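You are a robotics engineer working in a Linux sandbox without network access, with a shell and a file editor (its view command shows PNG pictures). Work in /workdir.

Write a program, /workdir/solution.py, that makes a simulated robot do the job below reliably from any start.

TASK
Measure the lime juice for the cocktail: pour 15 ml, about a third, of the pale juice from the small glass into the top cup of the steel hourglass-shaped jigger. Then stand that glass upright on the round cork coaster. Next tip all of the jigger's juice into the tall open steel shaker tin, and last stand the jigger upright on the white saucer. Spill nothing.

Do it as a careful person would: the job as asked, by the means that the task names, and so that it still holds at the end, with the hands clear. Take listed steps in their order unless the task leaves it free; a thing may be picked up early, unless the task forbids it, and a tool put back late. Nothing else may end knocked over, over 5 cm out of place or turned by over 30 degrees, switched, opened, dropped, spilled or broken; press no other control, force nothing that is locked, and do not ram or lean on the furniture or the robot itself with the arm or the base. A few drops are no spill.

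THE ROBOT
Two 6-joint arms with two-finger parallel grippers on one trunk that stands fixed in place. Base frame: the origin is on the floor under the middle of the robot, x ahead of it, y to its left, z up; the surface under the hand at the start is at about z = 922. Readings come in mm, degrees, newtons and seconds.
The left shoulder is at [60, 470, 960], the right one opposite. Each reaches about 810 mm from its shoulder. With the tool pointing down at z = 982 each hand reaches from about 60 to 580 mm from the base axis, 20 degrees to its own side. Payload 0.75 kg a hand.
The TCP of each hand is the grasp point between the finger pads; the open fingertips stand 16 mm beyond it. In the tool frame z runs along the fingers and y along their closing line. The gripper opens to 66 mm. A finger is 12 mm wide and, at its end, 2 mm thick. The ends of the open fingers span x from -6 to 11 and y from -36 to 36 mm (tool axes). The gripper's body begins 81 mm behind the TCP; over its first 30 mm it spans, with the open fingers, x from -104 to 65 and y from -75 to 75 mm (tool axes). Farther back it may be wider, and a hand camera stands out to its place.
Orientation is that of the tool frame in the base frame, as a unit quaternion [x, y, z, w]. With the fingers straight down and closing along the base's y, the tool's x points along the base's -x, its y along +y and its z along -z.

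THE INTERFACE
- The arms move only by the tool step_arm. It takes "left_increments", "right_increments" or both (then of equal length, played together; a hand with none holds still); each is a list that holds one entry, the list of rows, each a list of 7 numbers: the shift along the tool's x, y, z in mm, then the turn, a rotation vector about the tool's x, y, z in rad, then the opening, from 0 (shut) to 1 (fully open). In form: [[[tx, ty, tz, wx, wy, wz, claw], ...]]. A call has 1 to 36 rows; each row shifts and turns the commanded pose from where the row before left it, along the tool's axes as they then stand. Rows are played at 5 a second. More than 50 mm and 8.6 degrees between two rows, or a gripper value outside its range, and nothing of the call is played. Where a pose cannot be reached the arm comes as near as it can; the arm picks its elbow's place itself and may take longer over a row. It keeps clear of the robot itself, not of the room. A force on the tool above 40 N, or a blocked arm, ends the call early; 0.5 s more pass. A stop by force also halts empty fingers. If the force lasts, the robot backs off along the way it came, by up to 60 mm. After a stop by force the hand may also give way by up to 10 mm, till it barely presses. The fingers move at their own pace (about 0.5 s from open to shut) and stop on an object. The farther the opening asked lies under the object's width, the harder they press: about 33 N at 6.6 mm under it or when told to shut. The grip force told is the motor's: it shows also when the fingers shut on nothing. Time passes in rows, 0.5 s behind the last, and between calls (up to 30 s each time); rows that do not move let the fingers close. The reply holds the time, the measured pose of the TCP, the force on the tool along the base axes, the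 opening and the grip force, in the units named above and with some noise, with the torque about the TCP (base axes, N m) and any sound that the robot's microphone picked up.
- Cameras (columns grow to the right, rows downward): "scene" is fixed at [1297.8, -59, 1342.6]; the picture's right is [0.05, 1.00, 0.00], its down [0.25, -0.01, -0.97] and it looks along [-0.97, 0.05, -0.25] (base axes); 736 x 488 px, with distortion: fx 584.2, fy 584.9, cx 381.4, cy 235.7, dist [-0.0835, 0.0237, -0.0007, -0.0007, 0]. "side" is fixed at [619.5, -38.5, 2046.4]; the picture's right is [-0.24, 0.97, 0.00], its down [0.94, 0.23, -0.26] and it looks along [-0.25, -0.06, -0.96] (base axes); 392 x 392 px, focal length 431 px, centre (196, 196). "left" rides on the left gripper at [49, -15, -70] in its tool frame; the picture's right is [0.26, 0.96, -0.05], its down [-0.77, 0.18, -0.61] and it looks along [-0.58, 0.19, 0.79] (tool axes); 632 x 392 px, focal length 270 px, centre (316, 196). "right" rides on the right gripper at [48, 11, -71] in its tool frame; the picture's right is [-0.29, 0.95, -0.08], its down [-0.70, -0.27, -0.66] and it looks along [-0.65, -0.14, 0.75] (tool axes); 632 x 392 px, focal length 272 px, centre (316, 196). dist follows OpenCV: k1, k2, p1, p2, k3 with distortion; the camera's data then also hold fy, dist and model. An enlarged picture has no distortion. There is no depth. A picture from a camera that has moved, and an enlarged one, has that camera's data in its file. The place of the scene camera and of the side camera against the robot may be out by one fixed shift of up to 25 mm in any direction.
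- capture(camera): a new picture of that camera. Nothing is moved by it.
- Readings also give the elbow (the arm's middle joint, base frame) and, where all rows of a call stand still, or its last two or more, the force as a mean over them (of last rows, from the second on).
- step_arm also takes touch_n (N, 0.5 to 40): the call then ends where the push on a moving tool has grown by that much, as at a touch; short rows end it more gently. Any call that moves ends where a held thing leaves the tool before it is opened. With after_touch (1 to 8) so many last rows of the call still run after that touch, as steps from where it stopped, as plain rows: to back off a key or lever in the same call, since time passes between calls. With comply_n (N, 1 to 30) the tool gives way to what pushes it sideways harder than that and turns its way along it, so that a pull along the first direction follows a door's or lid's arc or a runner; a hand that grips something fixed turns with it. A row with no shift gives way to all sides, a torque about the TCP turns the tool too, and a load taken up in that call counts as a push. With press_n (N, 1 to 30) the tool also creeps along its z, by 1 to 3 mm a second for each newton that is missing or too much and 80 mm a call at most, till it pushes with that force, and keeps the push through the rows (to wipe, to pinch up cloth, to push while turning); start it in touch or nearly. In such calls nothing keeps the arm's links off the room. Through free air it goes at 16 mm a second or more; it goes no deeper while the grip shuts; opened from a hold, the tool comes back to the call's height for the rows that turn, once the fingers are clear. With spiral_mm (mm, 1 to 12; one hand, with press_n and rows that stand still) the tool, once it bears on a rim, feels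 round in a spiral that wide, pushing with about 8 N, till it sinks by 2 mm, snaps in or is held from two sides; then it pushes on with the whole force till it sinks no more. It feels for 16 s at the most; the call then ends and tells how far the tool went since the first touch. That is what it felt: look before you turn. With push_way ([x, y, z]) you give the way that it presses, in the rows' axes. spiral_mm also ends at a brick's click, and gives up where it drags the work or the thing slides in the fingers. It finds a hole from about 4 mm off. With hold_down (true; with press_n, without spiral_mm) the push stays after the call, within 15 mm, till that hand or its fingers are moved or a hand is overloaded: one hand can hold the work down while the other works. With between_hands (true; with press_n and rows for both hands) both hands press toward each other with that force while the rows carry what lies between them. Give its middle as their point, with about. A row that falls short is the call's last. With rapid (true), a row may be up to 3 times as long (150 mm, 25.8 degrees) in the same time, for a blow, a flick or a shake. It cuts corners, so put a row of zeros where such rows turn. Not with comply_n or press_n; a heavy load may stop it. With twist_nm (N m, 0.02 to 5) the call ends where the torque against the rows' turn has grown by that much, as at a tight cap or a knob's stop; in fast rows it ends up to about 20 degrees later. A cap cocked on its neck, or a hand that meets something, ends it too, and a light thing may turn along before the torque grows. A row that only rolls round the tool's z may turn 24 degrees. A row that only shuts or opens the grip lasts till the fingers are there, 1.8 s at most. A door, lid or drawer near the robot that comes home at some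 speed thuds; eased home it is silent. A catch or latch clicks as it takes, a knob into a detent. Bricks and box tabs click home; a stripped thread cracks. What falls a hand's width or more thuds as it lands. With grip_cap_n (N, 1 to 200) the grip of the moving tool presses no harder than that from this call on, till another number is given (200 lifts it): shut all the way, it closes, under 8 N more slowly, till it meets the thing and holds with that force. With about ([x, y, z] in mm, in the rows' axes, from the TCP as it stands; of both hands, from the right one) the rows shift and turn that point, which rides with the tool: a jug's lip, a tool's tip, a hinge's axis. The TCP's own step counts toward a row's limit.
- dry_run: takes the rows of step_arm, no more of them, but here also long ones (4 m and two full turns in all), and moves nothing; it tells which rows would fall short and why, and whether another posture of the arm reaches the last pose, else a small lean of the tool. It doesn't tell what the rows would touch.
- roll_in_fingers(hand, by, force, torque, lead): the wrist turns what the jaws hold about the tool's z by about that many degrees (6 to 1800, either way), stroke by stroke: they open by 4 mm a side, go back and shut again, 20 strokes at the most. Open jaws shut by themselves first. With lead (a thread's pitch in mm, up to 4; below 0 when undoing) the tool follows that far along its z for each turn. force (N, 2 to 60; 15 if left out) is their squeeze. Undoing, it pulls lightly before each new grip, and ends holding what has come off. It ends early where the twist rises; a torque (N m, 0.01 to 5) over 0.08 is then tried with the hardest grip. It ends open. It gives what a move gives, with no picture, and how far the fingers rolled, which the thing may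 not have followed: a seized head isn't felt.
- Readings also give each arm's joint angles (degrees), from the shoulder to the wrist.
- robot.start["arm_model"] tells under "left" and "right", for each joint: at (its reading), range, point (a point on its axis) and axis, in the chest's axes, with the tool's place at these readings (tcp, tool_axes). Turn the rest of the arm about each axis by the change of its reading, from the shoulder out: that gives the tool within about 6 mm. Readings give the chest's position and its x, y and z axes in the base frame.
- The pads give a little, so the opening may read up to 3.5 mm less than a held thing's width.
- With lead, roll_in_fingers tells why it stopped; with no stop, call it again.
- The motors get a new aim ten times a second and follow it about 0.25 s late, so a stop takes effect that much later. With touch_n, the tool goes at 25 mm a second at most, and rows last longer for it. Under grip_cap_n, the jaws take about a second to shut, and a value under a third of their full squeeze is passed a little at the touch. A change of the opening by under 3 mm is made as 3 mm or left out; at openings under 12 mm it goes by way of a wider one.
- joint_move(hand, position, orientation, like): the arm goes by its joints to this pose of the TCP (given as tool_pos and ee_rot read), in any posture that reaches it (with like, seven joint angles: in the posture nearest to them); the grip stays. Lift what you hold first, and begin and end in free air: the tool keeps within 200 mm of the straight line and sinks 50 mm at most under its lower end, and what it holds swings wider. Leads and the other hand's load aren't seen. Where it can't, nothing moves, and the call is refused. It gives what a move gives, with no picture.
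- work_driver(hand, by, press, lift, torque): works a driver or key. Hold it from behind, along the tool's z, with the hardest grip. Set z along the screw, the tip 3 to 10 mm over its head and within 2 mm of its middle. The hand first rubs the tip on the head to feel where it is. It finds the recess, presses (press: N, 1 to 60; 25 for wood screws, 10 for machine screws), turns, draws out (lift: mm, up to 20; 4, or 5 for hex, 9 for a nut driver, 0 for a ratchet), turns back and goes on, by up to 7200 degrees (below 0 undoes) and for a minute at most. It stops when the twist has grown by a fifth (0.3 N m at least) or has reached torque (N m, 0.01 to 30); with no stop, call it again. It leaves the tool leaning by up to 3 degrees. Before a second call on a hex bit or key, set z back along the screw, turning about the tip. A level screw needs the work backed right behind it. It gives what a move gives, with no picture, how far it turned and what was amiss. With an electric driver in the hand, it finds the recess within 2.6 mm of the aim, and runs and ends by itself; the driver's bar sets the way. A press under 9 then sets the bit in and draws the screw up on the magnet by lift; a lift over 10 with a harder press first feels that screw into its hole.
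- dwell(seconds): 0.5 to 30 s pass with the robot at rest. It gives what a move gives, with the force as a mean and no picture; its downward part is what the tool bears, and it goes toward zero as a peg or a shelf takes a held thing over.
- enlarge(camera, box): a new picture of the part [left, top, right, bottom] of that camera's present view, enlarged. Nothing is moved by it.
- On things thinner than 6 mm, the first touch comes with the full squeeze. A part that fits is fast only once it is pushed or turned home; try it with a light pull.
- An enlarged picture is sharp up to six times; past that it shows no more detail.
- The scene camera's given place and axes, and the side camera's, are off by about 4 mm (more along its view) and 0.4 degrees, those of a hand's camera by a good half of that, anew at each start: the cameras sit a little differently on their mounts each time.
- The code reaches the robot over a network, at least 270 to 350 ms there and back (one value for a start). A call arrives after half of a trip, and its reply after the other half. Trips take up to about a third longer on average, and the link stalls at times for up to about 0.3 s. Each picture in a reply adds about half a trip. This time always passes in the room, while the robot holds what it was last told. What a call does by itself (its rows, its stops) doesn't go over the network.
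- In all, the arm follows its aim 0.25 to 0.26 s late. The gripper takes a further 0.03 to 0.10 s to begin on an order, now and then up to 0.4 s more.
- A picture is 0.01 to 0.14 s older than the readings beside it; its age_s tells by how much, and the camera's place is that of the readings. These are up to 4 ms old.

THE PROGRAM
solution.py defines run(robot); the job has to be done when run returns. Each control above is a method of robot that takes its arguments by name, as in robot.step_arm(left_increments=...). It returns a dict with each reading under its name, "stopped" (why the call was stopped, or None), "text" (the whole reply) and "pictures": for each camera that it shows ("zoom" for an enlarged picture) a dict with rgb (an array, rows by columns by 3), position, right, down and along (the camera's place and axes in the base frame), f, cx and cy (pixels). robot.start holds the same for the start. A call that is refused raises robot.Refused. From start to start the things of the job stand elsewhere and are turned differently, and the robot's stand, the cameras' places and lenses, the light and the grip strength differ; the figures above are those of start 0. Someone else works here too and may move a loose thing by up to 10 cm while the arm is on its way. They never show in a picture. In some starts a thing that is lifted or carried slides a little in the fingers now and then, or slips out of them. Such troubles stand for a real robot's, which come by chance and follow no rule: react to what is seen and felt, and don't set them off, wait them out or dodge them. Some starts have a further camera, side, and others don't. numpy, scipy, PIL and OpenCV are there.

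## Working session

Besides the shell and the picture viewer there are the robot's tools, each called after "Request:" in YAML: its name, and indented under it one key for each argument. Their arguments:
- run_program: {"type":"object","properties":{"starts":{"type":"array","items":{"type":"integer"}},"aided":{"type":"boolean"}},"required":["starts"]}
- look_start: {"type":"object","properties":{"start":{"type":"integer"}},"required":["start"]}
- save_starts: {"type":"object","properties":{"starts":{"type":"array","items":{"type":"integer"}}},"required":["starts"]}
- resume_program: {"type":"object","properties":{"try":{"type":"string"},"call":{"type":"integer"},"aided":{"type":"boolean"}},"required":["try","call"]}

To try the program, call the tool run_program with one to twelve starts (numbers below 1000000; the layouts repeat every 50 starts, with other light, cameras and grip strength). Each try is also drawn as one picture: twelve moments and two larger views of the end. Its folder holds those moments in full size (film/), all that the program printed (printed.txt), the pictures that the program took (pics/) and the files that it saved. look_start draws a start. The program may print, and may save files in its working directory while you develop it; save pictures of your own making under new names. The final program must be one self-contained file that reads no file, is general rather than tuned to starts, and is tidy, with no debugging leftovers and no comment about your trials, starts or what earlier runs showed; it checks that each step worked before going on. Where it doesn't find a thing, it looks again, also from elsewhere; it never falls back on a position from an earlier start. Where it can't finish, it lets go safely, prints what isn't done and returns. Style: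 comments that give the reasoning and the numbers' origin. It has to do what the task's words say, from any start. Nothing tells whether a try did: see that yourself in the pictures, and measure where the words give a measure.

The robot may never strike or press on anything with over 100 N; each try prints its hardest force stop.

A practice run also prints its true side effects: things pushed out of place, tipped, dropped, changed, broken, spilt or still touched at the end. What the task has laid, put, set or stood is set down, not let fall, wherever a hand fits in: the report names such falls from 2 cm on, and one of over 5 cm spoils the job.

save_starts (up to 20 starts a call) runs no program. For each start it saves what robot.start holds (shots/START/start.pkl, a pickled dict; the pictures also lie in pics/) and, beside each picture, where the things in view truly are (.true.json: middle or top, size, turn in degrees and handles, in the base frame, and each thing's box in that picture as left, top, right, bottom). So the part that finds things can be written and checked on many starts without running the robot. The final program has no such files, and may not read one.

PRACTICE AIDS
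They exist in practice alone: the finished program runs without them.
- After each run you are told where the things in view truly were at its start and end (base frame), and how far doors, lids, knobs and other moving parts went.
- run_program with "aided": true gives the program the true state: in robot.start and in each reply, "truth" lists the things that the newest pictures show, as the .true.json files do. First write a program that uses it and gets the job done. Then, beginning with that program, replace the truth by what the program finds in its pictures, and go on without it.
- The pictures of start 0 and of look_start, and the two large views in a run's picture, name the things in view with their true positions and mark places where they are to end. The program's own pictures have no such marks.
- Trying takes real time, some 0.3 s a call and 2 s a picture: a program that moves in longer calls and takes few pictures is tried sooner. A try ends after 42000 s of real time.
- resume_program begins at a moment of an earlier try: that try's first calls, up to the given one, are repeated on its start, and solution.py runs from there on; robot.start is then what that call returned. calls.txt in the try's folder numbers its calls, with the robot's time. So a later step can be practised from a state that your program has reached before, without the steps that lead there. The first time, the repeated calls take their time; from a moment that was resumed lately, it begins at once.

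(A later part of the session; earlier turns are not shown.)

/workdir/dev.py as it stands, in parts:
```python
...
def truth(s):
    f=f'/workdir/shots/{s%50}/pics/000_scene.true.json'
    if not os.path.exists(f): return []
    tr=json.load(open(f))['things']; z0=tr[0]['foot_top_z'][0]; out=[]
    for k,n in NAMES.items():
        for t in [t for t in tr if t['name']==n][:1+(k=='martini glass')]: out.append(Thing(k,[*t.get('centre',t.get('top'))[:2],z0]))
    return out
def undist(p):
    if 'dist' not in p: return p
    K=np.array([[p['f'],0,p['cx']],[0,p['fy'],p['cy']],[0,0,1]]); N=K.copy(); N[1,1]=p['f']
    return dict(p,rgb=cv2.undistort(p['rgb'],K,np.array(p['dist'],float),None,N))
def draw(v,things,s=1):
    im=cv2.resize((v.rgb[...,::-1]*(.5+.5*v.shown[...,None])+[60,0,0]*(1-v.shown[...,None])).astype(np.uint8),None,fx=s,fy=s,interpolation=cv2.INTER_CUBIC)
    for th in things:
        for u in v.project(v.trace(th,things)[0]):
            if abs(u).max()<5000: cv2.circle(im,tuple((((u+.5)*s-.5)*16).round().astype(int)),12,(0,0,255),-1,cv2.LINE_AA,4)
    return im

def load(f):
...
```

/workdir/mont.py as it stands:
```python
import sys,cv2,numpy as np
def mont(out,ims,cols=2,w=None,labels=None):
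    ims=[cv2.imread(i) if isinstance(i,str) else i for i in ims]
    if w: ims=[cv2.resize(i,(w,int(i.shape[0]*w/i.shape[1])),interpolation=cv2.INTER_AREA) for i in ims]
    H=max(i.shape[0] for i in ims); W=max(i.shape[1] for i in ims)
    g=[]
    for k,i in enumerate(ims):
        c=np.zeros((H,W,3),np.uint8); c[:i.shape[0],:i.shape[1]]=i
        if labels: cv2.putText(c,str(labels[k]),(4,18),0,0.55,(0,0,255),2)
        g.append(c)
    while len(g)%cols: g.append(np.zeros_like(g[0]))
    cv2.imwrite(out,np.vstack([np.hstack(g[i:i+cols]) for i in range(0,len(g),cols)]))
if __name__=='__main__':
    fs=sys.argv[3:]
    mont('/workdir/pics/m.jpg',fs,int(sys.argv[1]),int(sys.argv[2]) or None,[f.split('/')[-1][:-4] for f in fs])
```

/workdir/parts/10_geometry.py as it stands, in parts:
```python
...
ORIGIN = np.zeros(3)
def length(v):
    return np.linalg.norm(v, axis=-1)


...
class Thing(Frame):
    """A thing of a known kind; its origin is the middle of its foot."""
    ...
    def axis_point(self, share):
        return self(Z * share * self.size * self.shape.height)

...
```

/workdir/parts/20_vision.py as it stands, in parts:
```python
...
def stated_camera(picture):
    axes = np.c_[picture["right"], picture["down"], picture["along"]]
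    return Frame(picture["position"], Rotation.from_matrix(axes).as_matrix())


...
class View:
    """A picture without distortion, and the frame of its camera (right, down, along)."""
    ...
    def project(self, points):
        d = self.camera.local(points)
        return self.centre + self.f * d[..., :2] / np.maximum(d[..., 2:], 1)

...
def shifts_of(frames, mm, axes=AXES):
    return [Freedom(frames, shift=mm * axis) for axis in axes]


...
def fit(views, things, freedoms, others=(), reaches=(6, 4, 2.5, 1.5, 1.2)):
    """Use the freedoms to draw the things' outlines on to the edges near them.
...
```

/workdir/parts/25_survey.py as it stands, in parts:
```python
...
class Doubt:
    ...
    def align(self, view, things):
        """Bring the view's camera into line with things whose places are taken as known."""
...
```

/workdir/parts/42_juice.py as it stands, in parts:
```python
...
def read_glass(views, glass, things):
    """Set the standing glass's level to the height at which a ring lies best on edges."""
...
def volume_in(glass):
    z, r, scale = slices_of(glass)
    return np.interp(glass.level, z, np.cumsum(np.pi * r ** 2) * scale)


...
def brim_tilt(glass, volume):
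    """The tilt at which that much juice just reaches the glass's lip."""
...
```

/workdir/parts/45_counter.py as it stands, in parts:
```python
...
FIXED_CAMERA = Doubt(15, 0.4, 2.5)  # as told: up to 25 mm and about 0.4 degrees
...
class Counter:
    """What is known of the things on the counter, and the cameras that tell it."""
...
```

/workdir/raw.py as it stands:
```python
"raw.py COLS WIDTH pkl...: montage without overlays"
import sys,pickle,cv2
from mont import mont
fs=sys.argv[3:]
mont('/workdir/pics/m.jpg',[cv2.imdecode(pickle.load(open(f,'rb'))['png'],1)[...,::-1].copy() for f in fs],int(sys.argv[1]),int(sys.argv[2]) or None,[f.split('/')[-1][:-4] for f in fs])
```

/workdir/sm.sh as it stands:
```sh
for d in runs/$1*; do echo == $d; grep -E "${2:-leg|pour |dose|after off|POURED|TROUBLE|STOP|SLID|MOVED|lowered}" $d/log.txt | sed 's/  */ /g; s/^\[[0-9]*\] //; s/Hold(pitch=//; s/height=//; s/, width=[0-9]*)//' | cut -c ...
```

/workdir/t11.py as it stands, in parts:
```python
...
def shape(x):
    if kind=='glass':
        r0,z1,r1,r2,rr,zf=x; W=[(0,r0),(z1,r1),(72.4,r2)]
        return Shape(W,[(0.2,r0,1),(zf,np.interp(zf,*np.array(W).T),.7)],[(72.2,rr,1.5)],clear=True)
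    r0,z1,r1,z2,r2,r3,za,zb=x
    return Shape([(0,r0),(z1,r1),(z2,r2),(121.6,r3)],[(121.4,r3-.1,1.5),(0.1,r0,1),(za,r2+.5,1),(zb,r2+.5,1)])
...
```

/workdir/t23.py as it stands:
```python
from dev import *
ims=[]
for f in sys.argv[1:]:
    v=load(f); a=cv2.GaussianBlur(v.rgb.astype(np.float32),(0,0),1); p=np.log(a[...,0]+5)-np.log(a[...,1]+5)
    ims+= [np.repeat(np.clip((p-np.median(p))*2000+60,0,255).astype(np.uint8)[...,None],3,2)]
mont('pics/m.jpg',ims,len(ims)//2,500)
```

Request:
run_program:
  starts: [54,55,56,57]
  aided: true

```text
start 54: the program crashed; ended at 292 s after 167 calls; force stops 0; side effects: jigger is still touched; picture: runs/033_start54/film.png
truly, at the start (base frame, mm): lime juice glass middle [360.0, -156.0, 955.0], turned -156.0 degrees; jigger middle [418.0, -80.0, 980.0], turned 130.0 degrees; coaster top [424.0, 80.0, 925.0], turned 117.0 degrees; shaker tin middle [562.0, -212.0, 1002.0], turned 83.0 degrees; salt saucer top [598.0, -76.0, 925.0], turned 99.0 degrees; bottle pourer middle [481.0, -406.0, 1292.0], turned -128.0 degrees; mezcal bottle middle [481.0, -406.0, 1094.0], turned -128.0 degrees; garnish board middle [442.0, 414.0, 942.0], turned 90.0 degrees; orange liqueur bottle middle [434.0, -285.0, 1028.0], turned 129.0 degrees; egg middle [492.0, 398.0, 955.0], turned -47.0 degrees; lime middle [447.0, 618.0, 942.0], turned 119.0 degrees; bottle cap middle [412.0, 257.0, 931.0], turned 102.0 degrees; lime wheel middle [562.0, 521.0, 937.0], turned 113.0 degrees; terracotta dish middle [560.0, 359.0, 955.0], turned 88.0 degrees; martini glass middle [516.0, 210.0, 1002.0], turned 54.0 degrees; salt cup middle [575.0, 618.0, 944.0], turned 57.0 degrees
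truly, at the end (base frame, mm): lime juice glass middle [425.0, 82.0, 961.0], turned -159.0 degrees; jigger middle [511.0, -298.0, 1174.0], turned 44.0 degrees; coaster top [425.0, 80.0, 925.0], turned 117.0 degrees; shaker tin middle [562.0, -212.0, 1002.0], turned 83.0 degrees; salt saucer top [598.0, -76.0, 925.0], turned 99.0 degrees; bottle pourer middle [481.0, -406.0, 1292.0], turned -128.0 degrees; mezcal bottle middle [481.0, -406.0, 1094.0], turned -128.0 degrees; orange liqueur bottle middle [434.0, -285.0, 1028.0], turned 129.0 degrees; saucer middle [598.0, -76.0, 929.0], turned 99.0 degrees; garnish board middle [442.0, 414.0, 942.0], turned 90.0 degrees; egg middle [492.0, 398.0, 955.0], turned -47.0 degrees; lime middle [447.0, 618.0, 942.0], turned 119.0 degrees; bottle cap middle [412.0, 257.0, 931.0], turned 102.0 degrees; shaker cap middle [621.0, 71.0, 1005.0], turned 91.0 degrees; lime wheel middle [562.0, 521.0, 937.0], turned 113.0 degrees; terracotta dish middle [560.0, 359.0, 955.0], turned 88.0 degrees
Trying again: row 1 steps farther than a row can; nothing moved.
Traceback (most recent call last):
  File "solution.py", line 1792, in run
    job.work()
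    ~~~~~~~~^^
  File "solution.py", line 1764, in work
    self.serve(jigger, tin, saucer)
    ~~~~~~~~~~^^^^^^^^^^^^^^^^^^^^^
  File "solution.py", line 1736, in serve
    self.recover(trouble, attempt)
    ~~~~~~~~~~~~^^^^^^^^^^^^^^^^^^
  File "solution.py", line 1714, in recover
    counter.look(holding)
    ~~~~~~~~~~~~^^^^^^^^^
  File "solution.py", line 1471, in look
    LOG("look", arm.side, subject.kind, "tool", arm.tool.p - was.p, np.degrees(rotation_vector(arm.tool.R @ was.R.T)), "shares", np.array([matched_share([v.coarse(subject.p)], subject, self.things) or -1 for v in views]))  #D
                          ^^^^^^^^^^^^
AttributeError: 'NoneType' object has no attribute 'kind'

start 55: the program crashed; ended at 164 s after 85 calls; force stops 0; side effects: lime glass is still touched; picture: runs/033_start55/film.png
truly, at the start (base frame, mm): lime juice glass middle [302.0, -210.0, 953.0], turned -83.0 degrees; jigger middle [485.0, -103.0, 978.0], turned 115.0 degrees; coaster top [336.0, -60.0, 923.0], turned 90.0 degrees; shaker tin middle [445.0, -276.0, 1000.0], turned 38.0 degrees; salt saucer top [646.0, -230.0, 923.0], turned 50.0 degrees; orange liqueur bottle middle [378.0, -407.0, 1026.0], turned 71.0 degrees; bottle pourer middle [492.0, -549.0, 1289.0], turned 127.0 degrees; mezcal bottle middle [492.0, -549.0, 1092.0], turned 127.0 degrees; lime middle [437.0, 520.0, 940.0], turned 115.0 degrees; lime middle [434.0, 601.0, 940.0], turned -175.0 degrees; garnish board middle [405.0, 286.0, 940.0], turned 99.0 degrees; lime wheel middle [507.0, 410.0, 935.0], turned 122.0 degrees; egg middle [457.0, 278.0, 952.0], turned -40.0 degrees; salt cup middle [544.0, 514.0, 942.0], turned 28.0 degrees; lime wheel middle [564.0,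 417.0, 935.0], turned 97.0 degrees; bottle stopper middle [560.0, 610.0, 933.0], turned 85.0 degrees
truly, at the end (base frame, mm): lime juice glass middle [434.0, -41.0, 1085.0], turned -125.0 degrees; jigger middle [485.0, -103.0, 978.0], turned 115.0 degrees; coaster top [336.0, -60.0, 923.0], turned 90.0 degrees; shaker tin middle [445.0, -276.0, 1000.0], turned 38.0 degrees; salt saucer top [646.0, -230.0, 923.0], turned 50.0 degrees; shaker cap middle [573.0, -35.0, 1002.0], turned 28.0 degrees; martini glass middle [464.0, 98.0, 999.0], turned 116.0 degrees; shaker strainer top middle [572.0, -35.0, 954.0], turned 30.0 degrees; coaster middle [336.0, -60.0, 920.0], turned 90.0 degrees; martini glass middle [614.0, 125.0, 999.0], turned -132.0 degrees; bottle cap middle [359.0, 85.0, 928.0], turned 96.0 degrees; terracotta dish middle [530.0, 249.0, 952.0], turned 97.0 degrees; egg middle [457.0, 278.0, 952.0], turned -40.0 degrees; saucer middle [646.0, -230.0, 927.0], turned 50.0 degrees; garnish board middle [405.0, 286.0, 940.0], turned 99.0 degrees; cutting board middle [570.0, 322.0, 925.0], turned 98.0 degrees
Trying again: row 1 steps farther than a row can; nothing moved.
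Traceback (most recent call last):
  File "solution.py", line 1792, in run
    job.work()
    ~~~~~~~~^^
  File "solution.py", line 1763, in work
    self.serve(glass, jigger, coaster)
    ~~~~~~~~~~^^^^^^^^^^^^^^^^^^^^^^^^
  File "solution.py", line 1736, in serve
    self.recover(trouble, attempt)
    ~~~~~~~~~~~~^^^^^^^^^^^^^^^^^^
  File "solution.py", line 1714, in recover
    counter.look(holding)
    ~~~~~~~~~~~~^^^^^^^^^
  File "solution.py", line 1471, in look
    LOG("look", arm.side, subject.kind, "tool", arm.tool.p - was.p, np.degrees(rotation_vector(arm.tool.R @ was.R.T)), "shares", np.array([matched_share([v.coarse(subject.p)], subject, self.things) or -1 for v in views]))  #D
                          ^^^^^^^^^^^^
AttributeError: 'NoneType' object has no attribute 'kind'

start 56: the program crashed; ended at 294 s after 165 calls; force stops 0; side effects: jigger is still touched; picture: runs/033_start56/film.png
truly, at the start (base frame, mm): 
truly, at the end (base frame, mm): lime juice glass middle [337.0, 136.0, 954.0], turned -117.0 degrees; jigger middle [505.0, -107.0, 1140.0], turned 112.0 degrees; coaster top [338.0, 139.0, 918.0], turned -73.0 degrees; shaker tin middle [525.0, -205.0, 995.0], turned 78.0 degrees; salt saucer top [601.0, -9.0, 919.0], turned 13.0 degrees; orange liqueur bottle middle [357.0, -232.0, 1021.0], turned 124.0 degrees; saucer middle [601.0, -9.0, 922.0], turned 13.0 degrees; bottle pourer middle [542.0, -374.0, 1285.0], turned -175.0 degrees; mezcal bottle middle [542.0, -374.0, 1087.0], turned -175.0 degrees; shaker cap middle [555.0, 143.0, 998.0], turned 30.0 degrees; egg middle [365.0, 453.0, 948.0], turned -51.0 degrees; garnish board middle [315.0, 467.0, 936.0], turned 93.0 degrees; shaker strainer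 top middle [554.0, 143.0, 950.0], turned 32.0 degrees; terracotta dish middle [435.0, 418.0, 948.0], turned 92.0 degrees; martini glass middle [419.0, 264.0, 995.0], turned 23.0 degrees; lime wheel middle [428.0, 580.0, 930.0], turned 117.0 degrees
  return _methods._mean(a, axis=axis, dtype=dtype,
  ret = ret.dtype.type(ret / rcount)
Trying again: row 1 steps farther than a row can; nothing moved.
Traceback (most recent call last):
  File "solution.py", line 1792, in run
    job.work()
    ~~~~~~~~^^
  File "solution.py", line 1764, in work
    self.serve(jigger, tin, saucer)
    ~~~~~~~~~~^^^^^^^^^^^^^^^^^^^^^
  File "solution.py", line 1736, in serve
    self.recover(trouble, attempt)
    ~~~~~~~~~~~~^^^^^^^^^^^^^^^^^^
  File "solution.py", line 1714, in recover
    counter.look(holding)
    ~~~~~~~~~~~~^^^^^^^^^
  File "solution.py", line 1471, in look
    LOG("look", arm.side, subject.kind, "tool", arm.tool.p - was.p, np.degrees(rotation_vector(arm.tool.R @ was.R.T)), "shares", np.array([matched_share([v.coarse(subject.p)], subject, self.things) or -1 for v in views]))  #D
                          ^^^^^^^^^^^^
AttributeError: 'NoneType' object has no attribute 'kind'

start 57: the program crashed; ended at 343 s after 210 calls; force stops 0; side effects: jigger is still touched; picture: runs/033_start57/film.png
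truly, at the start (base frame, mm): lime juice glass middle [332.0, -114.0, 962.0], turned 89.0 degrees; jigger middle [437.0, -42.0, 987.0], turned -42.0 degrees; coaster top [372.0, 133.0, 932.0], turned -141.0 degrees; shaker tin middle [544.0, -196.0, 1009.0], turned -167.0 degrees; salt saucer top [646.0, -44.0, 933.0], turned -141.0 degrees; garnish board middle [355.0, 455.0, 950.0], turned 94.0 degrees; egg middle [407.0, 443.0, 962.0], turned -61.0 degrees; orange liqueur bottle middle [421.0, -322.0, 1035.0], turned 128.0 degrees; terracotta dish middle [476.0, 407.0, 962.0], turned 92.0 degrees; lime wheel middle [468.0, 568.0, 944.0], turned 117.0 degrees; martini glass middle [466.0, 290.0, 1009.0], turned 72.0 degrees; lime middle [383.0, 671.0, 950.0], turned 122.0 degrees; cutting board middle [523.0, 475.0, 934.0], turned 93.0 degrees; lime wheel middle [526.0, 570.0, 944.0], turned 92.0 degrees; mezcal bottle middle [572.0, -318.0, 1101.0], turned 143.0 degrees; bottle pourer middle [572.0, -318.0, 1299.0], turned 143.0 degrees
truly, at the end (base frame, mm): lime juice glass middle [376.0, 136.0, 968.0], turned 107.0 degrees; jigger middle [526.0, -98.0, 1140.0], turned -42.0 degrees; coaster top [372.0, 133.0, 932.0], turned -141.0 degrees; shaker tin middle [544.0, -196.0, 1009.0], turned -167.0 degrees; salt saucer top [646.0, -44.0, 933.0], turned -141.0 degrees; mezcal bottle middle [572.0, -318.0, 1101.0], turned 143.0 degrees; saucer middle [646.0, -44.0, 936.0], turned -141.0 degrees; bottle pourer middle [572.0, -318.0, 1299.0], turned 143.0 degrees; shaker cap middle [588.0, 139.0, 1012.0], turned 129.0 degrees; orange liqueur bottle middle [421.0, -322.0, 1035.0], turned 128.0 degrees; shaker strainer top middle [589.0, 138.0, 964.0],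 turned 131.0 degrees; garnish board middle [355.0, 455.0, 950.0], turned 94.0 degrees; egg middle [407.0, 443.0, 962.0], turned -61.0 degrees; coaster middle [372.0, 133.0, 929.0], turned -141.0 degrees; martini glass middle [466.0, 290.0, 1009.0], turned 72.0 degrees; terracotta dish middle [476.0, 407.0, 962.0], turned 92.0 degrees
Trying again: row 1 steps farther than a row can; nothing moved.
Traceback (most recent call last):
  File "solution.py", line 1792, in run
    job.work()
    ~~~~~~~~^^
  File "solution.py", line 1764, in work
    self.serve(jigger, tin, saucer)
    ~~~~~~~~~~^^^^^^^^^^^^^^^^^^^^^
  File "solution.py", line 1736, in serve
    self.recover(trouble, attempt)
    ~~~~~~~~~~~~^^^^^^^^^^^^^^^^^^
  File "solution.py", line 1714, in recover
    counter.look(holding)
    ~~~~~~~~~~~~^^^^^^^^^
  File "solution.py", line 1471, in look
    LOG("look", arm.side, subject.kind, "tool", arm.tool.p - was.p, np.degrees(rotation_vector(arm.tool.R @ was.R.T)), "shares", np.array([matched_share([v.coarse(subject.p)], subject, self.things) or -1 for v in views]))  #D
                          ^^^^^^^^^^^^
AttributeError: 'NoneType' object has no attribute 'kind'
```

```bash
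cd /workdir && bash sm.sh 033
```

```text
== runs/033_start54
leg glass 1.90 (0, 1) right 42, 42 take 0.29 pour 1.46 put 0.15 [419.8 88.4 926.6]
pour 1.74 [-70. 40. 21. 23.]
dose 11.00 from 52.63 [56.1 65.1 70.1]
after off [-0.9 -0.7 -2.1]
POURED 15.42 aim 11.00
lowered [4.8 3.8 2. ] 2.41
leg jigger 3.49 (0, 1) right 28, 74 take 0.20 pour 2.99 put 0.30 [593.2 -69.2 926.6]
load 3 -3 [-2. -0. -2.] 58.76 SLID
pour 2.99 [ 60. -90. 32. 72.]
TROUBLE row 1 steps farther than a row can; nothing moved
== runs/033_start55
leg glass 1.73 (0, 1) right 50, 42 take 0.29 pour 1.38 put 0.05 [336.1 -58.4 916.3]
load 3 3 [-2. 0. 2.] 41.91 SLID
pour 1.35 [-50. 40. 21. 23.]
dose 11.00 from 51.68 [55.7 64.7 69.6]
TROUBLE row 1 steps farther than a row can; nothing moved
== runs/033_start56
leg glass 2.16 (0, 1) left 42, 42 take 0.75 pour 1.25 put 0.16 [336. 134.7 919.7]
track bottle cap 0.21 found 51.26 [-12. -3. 0.] MOVED
load 3 3 [ 2. -0. -0.] 44.99 SLID
pour 1.64 [-140. 40. 21. 23.]
dose 11.00 from 53.22 [57. 66. 71.]
after off [-0.2 -2. 0.4]
load 4 0 [ 2. -0. -0.] 25.32 SLID
POURED 19.18 aim 11.00
load 3 0 [-2. -0. 0.] 79.12 SLID
lowered [ 3.1 -3.8 1.7] 1.84
leg jigger 7.54 (0, 11) right 34, 74 take 0.18 pour 1.32 put 0.12 [484.5 10.7 913.7]
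track bottle cap 0.23 found 49.43 [12. 0. 0.] MOVED
load 3 6 [0. 0. 0.] 65.26 SLID
pour 1.54 [-80. 70. 32. 50.]
load 3 -3 [ 2. -0. -4.] 39.08 SLID
TROUBLE row 1 steps farther than a row can; nothing moved
== runs/033_start57
leg glass 1.99 (0, 1) right 35, 42 take 0.29 pour 1.61 put 0.09 [364.7 140.2 933.6]
pour 1.61 [-50. 40. 21. 23.]
dose 11.00 from 51.79 [55.5 64.5 69.4]
after off [-0.4 -0.9 -3.9]
load 4 -3 [4. 0. 2.] 42.99 SLID
POURED 13.08 aim 11.00
dose 1.92 from 56.84 [58.7 67.7 68.6]
after off [-0.3 -0.1 0.5]
POURED 14.96 aim 15.00
lowered [2.3 2.5 3.4] 1.52
leg jigger 3.37 (0, 1) right 16, 74 take 0.25 pour 1.30 put 1.82 [640.1 -36.6 933.6]
pour 1.40 [-80. 60. 32. 40.]
TROUBLE row 1 steps farther than a row can; nothing moved
```

```bash
cd /workdir && for d in runs/033* runs/025*; do echo $d; awk '/POURED/{print; exit} /glass level|TILT|grip|dose|width/{print}' $d/log.txt | sed 's/  */ /g; s/^\[[0-9]*\] //; s/mine-true.*//; s/tilt.*//; s/peak.*//; s/v[0-9]*_look//' | tr '\n' ';'; echo; done
```

```text
runs/033_start54
glass level 29.80 ml 50.65 ;leg glass 1.90 (0, 1) right Hold(pitch=42, height=42, width=58) take 0.29 pour 1.46 put 0.15 [419.8 88.4 926.6];glass level 30.20 ml 51.62 ;width 57.50 58.01 slope 0.00;grip [ 0.8 0.2 42.2] [ 0. -43.6] ; TILT 1 mine 1.7 ;grip [ 0.5 1. 42.5] [ 0.2 -41.2] ; TILT 2 mine 2.8 ;grip [ 0.7 1.2 42.6] [ 0.3 -40.5] ; TILT 52 mine 52.5 ;grip [ 0.8 1.1 42.5] [ 0.2 -40.2] ; TILT 52 mine 52.6 ;dose 11.00 from 52.63 [56.1 65.1 70.1];TILT 60 mine 61.3 ;grip [ 0.9 0.7 42.9] [ 0.1 -40. ] ; TILT 2 mine 0.7 ;POURED 15.42 aim 11.00;
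runs/033_start55
glass level 30.00 ml 51.22 ;leg glass 1.73 (0, 1) right Hold(pitch=50, height=42, width=58) take 0.29 pour 1.38 put 0.05 [336.1 -58.4 916.3];glass level 30.60 ml 52.68 ;width 58.50 58.04 slope 0.00;grip [-1.8 -2. 40.9] [ 0.2 -50.6] ; TILT 0 mine 1.2 ;grip [-0.3 -1.2 40.9] [ 0.4 -50.9] ; TILT 2 mine 1.7 ;grip [ 0.6 0.9 40.8] [ 0.8 -50.4] ; TILT 52 mine 51.7 ;grip [ 0.6 1.2 40.8] [ 0.9 -50.4] ; TILT 52 mine 51.7 ;dose 11.00 from 51.68 [55.7 64.7 69.6];
runs/033_start56
glass level 29.00 ml 48.83 ;leg glass 2.16 (0, 1) left Hold(pitch=42, height=42, width=58) take 0.75 pour 1.25 put 0.16 [336. 134.7 919.7];glass level 29.40 ml 49.80 ;width 57.00 58.05 slope 0.00;grip [ 1.6 1.2 44.1] [ 0.5 -42.7] ;grip [ 1.3 0.7 44. ] [ 0.9 -41.1] ;grip [ 1.8 0.8 44.3] [ 0.7 -41.8] ;grip [ 1.9 0.7 44.3] [ 0.7 -41.8] ;dose 11.00 from 53.22 [57. 66. 71.];grip [ 5.3 -0.1 45.2] [ 0.5 -42.7] ;POURED 19.18 aim 11.00;
runs/033_start57
glass level 30.60 ml 52.63 ;leg glass 1.99 (0, 1) right Hold(pitch=35, height=42, width=58) take 0.29 pour 1.61 put 0.09 [364.7 140.2 933.6];glass level 30.80 ml 53.12 ;width 57.30 58.02 slope 0.00;grip [ 0.8 0.5 41.4] [ -0.1 -33.2] ; TILT 1 mine 3.1 ;grip [ 2.1 0.2 41.4] [ 0. -32.6] ; TILT 2 mine 1.7 ;grip [ 2. -0.1 41.4] [ 0. -33.5] ; TILT 50 mine 51.1 ;grip [ 1.8 -0. 41.3] [ -0.1 -33.2] ; TILT 50 mine 51.8 ;dose 11.00 from 51.79 [55.5 64.5 69.4];TILT 59 mine 60.3 ;grip [ 2.3 0.4 46.6] [ -0.2 -34.3] ; TILT 1 mine 1.1 ;POURED 13.08 aim 11.00;
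runs/025_start51
glass level 29.80 ml 52.13 ;leg glass 2.02 (0, 1) left Hold(pitch=32, height=35, width=58) take 0.79 pour 0.86 put 0.37 [333.6 118.8 927.4];glass level 30.20 ml 53.13 ;width 55.40 58.57 slope 0.00;grip [ 3.6 -0.9 35.6] [ 0.3 -31.9] ; TILT 2 mine 0.5 ;grip [ 3.8 -0.6 35.7] [ 0.5 -32.1] ; TILT 1 mine 0.9 ;glass level 30.20 ml 53.13 ;grip [ 4.2 -1.4 35.9] [ 0.4 -32. ] ; TILT 51 mine 51.5 ;dose 12.50 from 51.49 [55. 64. 69.3];TILT 64 mine 62.5 ;grip [ 5.4 -1.3 33.9] [ 0.4 -32. ] ; TILT 4 mine 1.1 ;glass level 21.00 ml 31.17 ;POURED 19.49 glass lost 21.97;
runs/025_start53
glass level 31.00 ml 58.03 ;leg glass 2.51 (0, 1) left Hold(pitch=32, height=35, width=58) take 0.80 pour 1.36 put 0.34 [442.1 167.6 928.4];glass level 31.60 ml 59.62 ;width 55.50 59.57 slope 0.00;grip [ 1.9 -0.9 34.8] [ 0.2 -32.1] ; TILT 1 mine 0.4 ;grip [ 1.5 -0.4 34.9] [ 0.5 -32. ] ; TILT 1 mine 0.6 ;glass level 31.60 ml 59.62 ;grip [ 2.6 -1.3 34. ] [ 0.8 -32.1] ; TILT 51 mine 51.0 ;dose 12.50 from 51.05 [53.4 62.4 67.2];TILT 61 mine 60.7 ;grip [ 3. -0.3 35.8] [ 0.9 -35.8] ; TILT 3 mine 4.8 ;glass level 10.00 ml 9.86 ;POURED 49.76 glass lost 49.76;
runs/025_start68
glass level 30.60 ml 56.60 ;leg glass 4.21 (0, 1) right Hold(pitch=26, height=45, width=57) take 1.20 pour 2.70 put 0.30 [392.6 122.5 934.4];glass level 30.60 ml 56.60 ;width 55.10 58.42 slope 0.00;grip [ 1.7 -0.5 44. ] [ -0.1 -26.2] ; TILT 0 mine 0.8 ;grip [ 1.6 -0.3 44.1] [ -0.1 -26.3] ; TILT 1 mine 0.7 ;glass level 30.40 ml 56.07 ;grip [ 2.2 0.1 44.1] [ -0.1 -26. ] ; TILT 52 mine 52.0 ;grip [ 3.8 1.3 44.7] [ 0.2 -25.9] ; TILT 52 mine 52.4 ;dose 12.50 from 52.44 [54.6 63.6 68.6];TILT 62 mine 61.9 ;grip [ 2.2 0.6 44. ] [ 0.4 -25.6] ; TILT 1 mine 0.9 ;glass level 23.00 ml 37.30 ;POURED 17.65 glass lost 18.77;
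```

```bash
cd /workdir && cat > t27.py <<'EOF'
from dev import *
import collections
c=collections.Counter()
for f in glob.glob('shots/*/pics/000_scene.true.json'):
    for t in json.load(open(f))['things']:
        if t['name'] in('lime juice glass','jigger'): c[t['name'],str(t.get('size')),round(t['foot_top_z'][1]-t['foot_top_z'][0])]+=1
print(c)
g=Thing('glass',ORIGIN); vs=np.arange(5,80.); bt=brim_tilt(g,vs)
def prof(a,b,n,tail=(1.5,3,5,7)):
    s=np.linspace(a,b,n); return np.r_[a-np.array((9,7.5,6,4.5,3.3,2.2,1.1)),s,b-np.array(tail)]
D=[('54',30.2,prof(65.1,70.1,8)-1,15.4+.4),('56',29.4,prof(66,71,8),19.2+.4),('57',30.8,prof(64.5,69.4,8)-1.5,13.1+.4),
('031',32.4,prof(63,68.9,11),15.1+.4),('030',32.4,prof(61.1,67,25),13.9+.9),('032',32.4,59+np.array([-6,-3,1,5,8.5,11,12,10,6,1,-3]),16.1+1),('028',32.4,prof(63.3,69.5,9),15.1+.8),
('51',30.5,prof(64,69.3,21)+1.5,19.5+1),('68',31.2,prof(63.6,68.6,21),17.6+1),('53',32.4,prof(62.4,67.2,21),14.3+1.5)]
def sim(level,t,k,sh,p=2):
    g.level=level; V=V0=volume_in(g); tt=np.interp(np.arange(0,len(t)+3,.1),np.arange(len(t)),t)
    for a in tt: V-=.02*k*(max(V-np.interp(-(a+sh),-bt,vs),0)/10)**p
    return V0-V
for p in (1.5,2,2.5):
    r=least_squares(lambda x:[sim(l,t,*x,p)-v for _,l,t,v in D],[3.2,1],loss='soft_l1'); print(p,r.x.round(2),dict(zip([d[0] for d in D],r.fun.round(1).tolist())))
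print([round(sim(l,t,3.2,.8)-v,1) for _,l,t,v in D])
r=least_squares(lambda x:[sim(31,t,*x,2)-v for _,l,t,v in D],[3.2,1],loss='soft_l1'); print('const level',r.x,r.fun)
EOF
python3 t27.py; python3 raw.py 4 450 runs/033*/v*flow.pkl; cp pics/m.jpg pics/n.jpg;  python3 t23.py runs/033*/v*wet.pkl
```

```text
Counter({('lime juice glass', '[59.0, 58.0, 72.0]', 72): 35, ('jigger', '[46.0, 46.0, 122.0]', 122): 30, ('jigger', '[46.0, 46.0, 122.0]', 121): 5})
1.5 [10.5 -0.5] {'54': -3.0, '56': -4.6, '57': -1.9, '031': 2.8, '030': 1.7, '032': 0.3, '028': 2.8, '51': -0.3, '68': -1.4, '53': 1.2}
2 [6.5 0.6] {'54': -3.1, '56': -4.8, '57': -2.0, '031': 2.6, '030': 1.8, '032': 0.3, '028': 2.6, '51': -0.4, '68': -1.4, '53': 1.3}
2.5 [3.6 1.7] {'54': -3.2, '56': -5.0, '57': -2.0, '031': 2.5, '030': 1.9, '032': 0.3, '028': 2.5, '51': -0.5, '68': -1.4, '53': 1.4}
[np.float64(-5.9), np.float64(-7.8), np.float64(-4.5), np.float64(-0.4), np.float64(-0.2), np.float64(-4.1), np.float64(-0.7), np.float64(-2.6), np.float64(-3.5), np.float64(-0.8)]
const level [8.  0.8] [ 0.1  0.4 -0.1  0.6 -0.4 -1.   0.7  2.  -0.7 -0.9]
```

View /workdir/pics/n.jpg

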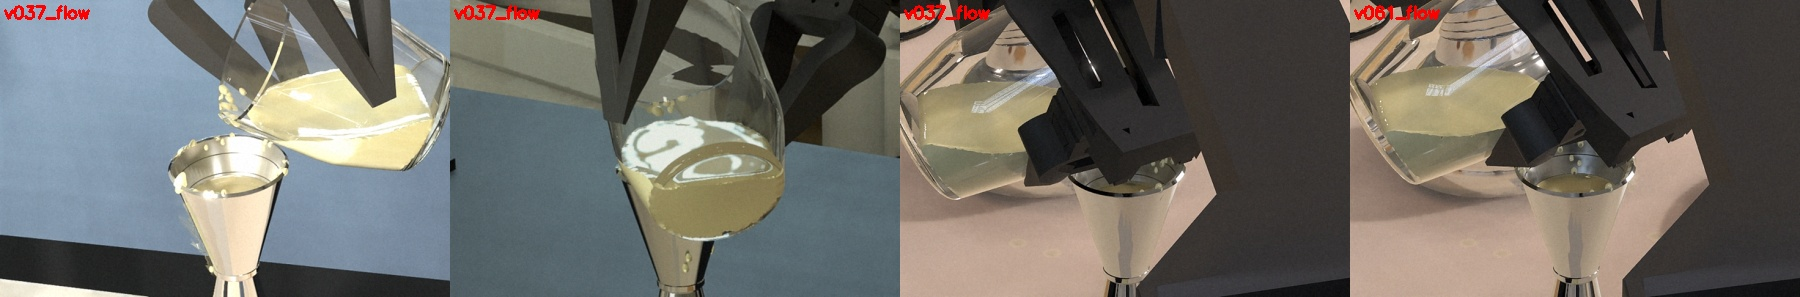

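View /workdir/pics/m.jpg

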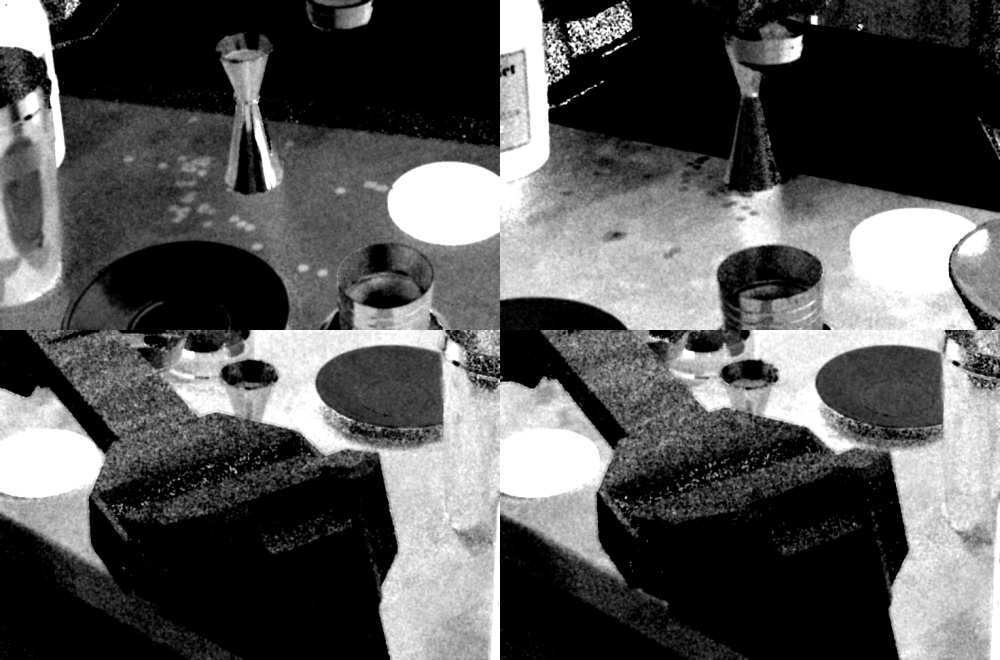

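```bash
cd /workdir && cat > t28.py <<'EOF'
from dev import *
LOG=lambda *a:0
ims=[];tags=[]
for d in sorted(glob.glob('runs/02[35]*')+glob.glob('runs/033*')):
    out=[]
    for f in sorted(glob.glob(d+'/v*_look.pkl'))[:16]:
        v=load(f); g=v.D['glass']; g.size=1
        if g.tilt>0: continue
        dist=length(v.camera.p-g.p); el=np.degrees(np.arcsin((v.camera.p-g.p)[2]/dist))
        if el>70 and dist>600: continue
        g.level=None; fit([v],[g],shifts_of([v.camera],2),v.things,(3,2,1,.7)); read_glass([v],g,v.things)
        out.append(f'{"S" if dist>600 else int(dist)}:{g.level:.1f}')
        if dist>600: last=v
    v=last; g=v.D['glass']; c=v.project(g.axis_point(.5)); s=v.f/length(v.camera.p-g.p)*48
    M=np.array([[s/180,0,c[0]-s],[0,s/180,c[1]-s]]); ims.append(cv2.warpAffine(v.rgb[...,::-1],M,(360,360),flags=cv2.WARP_INVERSE_MAP|2)); tags.append(d[5:])
    print(d,*out)
mont('pics/m.jpg',ims,5,360,tags)
EOF
python3 t28.py
```

```text
runs/023_start1 S:29.0 S:28.8 196:32.0 S:28.6 159:32.4
runs/023_start18 S:25.6 S:30.6 S:25.6 S:29.6 342:31.6 S:25.2 S:29.6 192:33.2 S:25.4 S:30.2 153:32.0
runs/023_start3 S:30.6 S:30.6 192:31.8 S:30.6 156:30.2
runs/025_start51 S:28.8 306:10.0 S:29.2 S:29.0 179:29.8 S:29.2 142:30.0
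runs/025_start53 S:30.8 312:33.4 S:30.8 S:30.8 170:29.6 S:30.8 134:31.8
runs/025_start68 S:29.2 314:30.2 S:29.0 S:29.4 172:29.6 S:29.2 147:30.2
runs/033_start54 S:29.0 315:31.6 S:29.0 S:29.0 189:31.8 S:29.0 151:31.8
runs/033_start55 S:28.8 309:10.0 S:28.8 S:29.0 195:30.6 S:29.0 154:30.6
runs/033_start56 S:28.4 383:28.8 S:28.6 S:28.4 186:29.4 S:28.8 154:29.8
runs/033_start57 S:29.8 323:30.4 S:29.8 S:10.0 173:32.2 S:10.0 140:30.6
```

View /workdir/pics/m.jpg

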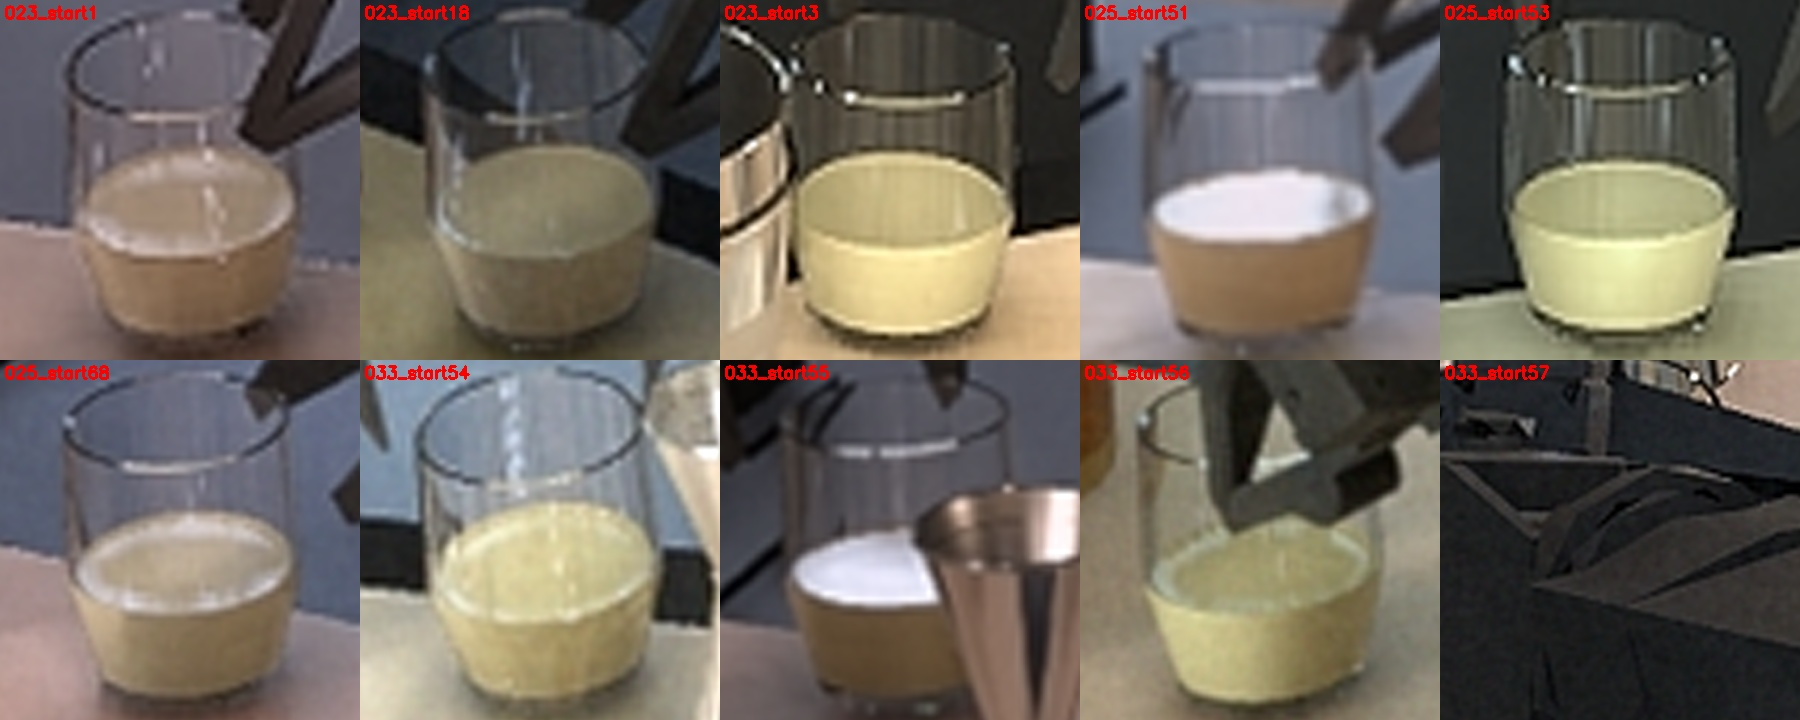

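```bash
cd /workdir && cat > t29.py <<'EOF'
from dev import *
LOG=lambda *a:0
out=[]
for s in sorted(int(d) for d in os.listdir('shots')):
    T=truth(s); g=[t for t in T if t.kind=='glass']
    if not g: continue
    g=g[0]; p=undist(pickle.load(open(f'shots/{s}/start.pkl','rb'))['pictures']['scene'])
    p=dict(p,rgb=cv2.resize(p['rgb'],None,fx=2,fy=2,interpolation=cv2.INTER_CUBIC),f=2*p['f'],cx=2*p['cx'],cy=2*p['cy'])
    v=View(p,stated_camera(p)); FIXED_CAMERA.align(v,T)
    g.level=None; fit([v],[g],shifts_of([v.camera],1),T,(2,1,.7)); read_glass([v],g,T); out.append(f'{s}:{g.level:.1f}')
print(*out)
EOF
python3 t29.py
```

```text
1:28.8 2:30.4 3:30.8 4:29.0 5:29.8 7:28.8 9:30.4 10:29.4 11:30.8 12:30.6 13:29.6 14:31.2 15:30.6 16:30.6 18:30.0 19:30.0 20:30.6 21:30.2 22:28.2 23:29.8 24:30.0 25:29.4 26:29.2 27:30.8 28:29.8 29:29.6 30:30.6 31:30.6 32:28.6 33:29.4 34:29.6 35:29.0 36:30.6 37:29.0 38:31.2
```

```bash
cd /workdir && cat > t30.py <<'EOF'
"t30.py RUN kind [first last]: the holding hand's pictures"
from dev import *
ims=[];tags=[]
for f in sorted(glob.glob(f'runs/{sys.argv[1]}/v*_look.pkl')):
    d=pickle.load(open(f,'rb')); k,p,R,s=[t for t in d['things'] if t[0]==sys.argv[2]][0]
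    if R[2,2]<1 and length(p+R[:,2]*(42 if k=='glass' else 74)-d['p'])<110:
        v=load(f); v.rgb=np.clip(v.rgb**.8*3.3,0,255).astype(np.uint8); v.shown[:]=1; im=draw(v,[v.D[k]]); w=im.shape[1]; ims.append(im[:,w//5:-w//5]); tags.append(f[-13:-9])
a,b=map(int,sys.argv[3:5]) if sys.argv[3:] else (0,8)
mont('pics/m.jpg',ims[a:b],4,450,tags[a:b])
EOF
python3 t30.py 033_start57 glass; grep -E "load|grip|v0" runs/033_start57/log.txt | sed 's/  */ /g' | sed -n 5,32p | cut -c1-110
```

```text
[51] load 3 0 [-2. -0. 0.] 2.21 
[51] grip [ 0.8 0.5 41.4] [ -0.1 -33.2] tilt 3.13 [ 0.3 -1. 0.3]
[51] v022_look TILT 1 mine 3.1 mine-true gla [-4.3 0.9 -5.5] coa [-2.1 0. 0.1]
[53] load 4 -3 [ 2. 0. -2.] 5.48 
[54] grip [ 2.1 0.2 41.4] [ 0. -32.6] tilt 1.68 [0.4 0.2 0.4 0.5]
[54] v025_look TILT 2 mine 1.7 mine-true gla [1.2 0.6 1.9]
[55] load 4 0 [0. 0. 0.] 0.00 
[56] grip [ 2. -0.1 41.4] [ 0. -33.5] tilt 51.10 [0.4 0.3 0.4 0.4]
[56] v029_look TILT 50 mine 51.1 mine-true
[57] load 4 0 [0. 0. 0.] 0.00 
[57] grip [ 1.8 -0. 41.3] [ -0.1 -33.2] tilt 51.79 [0.4 0.4 0.4 0.5]
[57] v033_look TILT 50 mine 51.8 mine-true
[59] load 4 -3 [4. 0. 2.] 42.99 SLID
[60] load 4 -3 [0. 0. 0.] 5.91 
[61] grip [ 2.3 0.4 46.6] [ -0.2 -34.3] tilt 1.11 [0.3 0.2 0.3 0.3]
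[61] v038_look TILT 1 mine 1.1 mine-true
[62] load 4 0 [ 0. -0. -4.] 7.10 
[63] grip [ 3.8 0.4 42.8] [ 0.1 -34.2] tilt 56.03 [0.3 0.4 0.3 0.2]
[64] v045_look TILT 56 mine 56.0 mine-true gla [-2.1 -0.9 -6.5] coa [-0.6 1.7 0.1]
[65] load 4 0 [-2. -0. 0.] 2.16 
[65] grip [ 3.5 0.3 42. ] [ 0.3 -33.6] tilt 57.55 [0.3 0.4 0.3 0.4]
[66] v049_look TILT 56 mine 57.6 mine-true gla [ 0.1 -0.4 2.4]
[67] load 4 0 [0. 0. 0.] 0.00 
[67] grip [ 3.4 0.2 42. ] [ 0.2 -33.6] tilt 56.88 [0.3 0.4 0.3 0.5]
[67] v053_look TILT 56 mine 56.9 mine-true
[68] load 4 0 [0. 0. 0.] 0.00 
[69] grip [ 3.4 0.2 42. ] [ 0.2 -33.7] tilt 56.84 [0.2 0.4 0.3 0.5]
[69] v057_look TILT 56 mine 56.8 mine-true gla [-1.6 0. -1.1]
```

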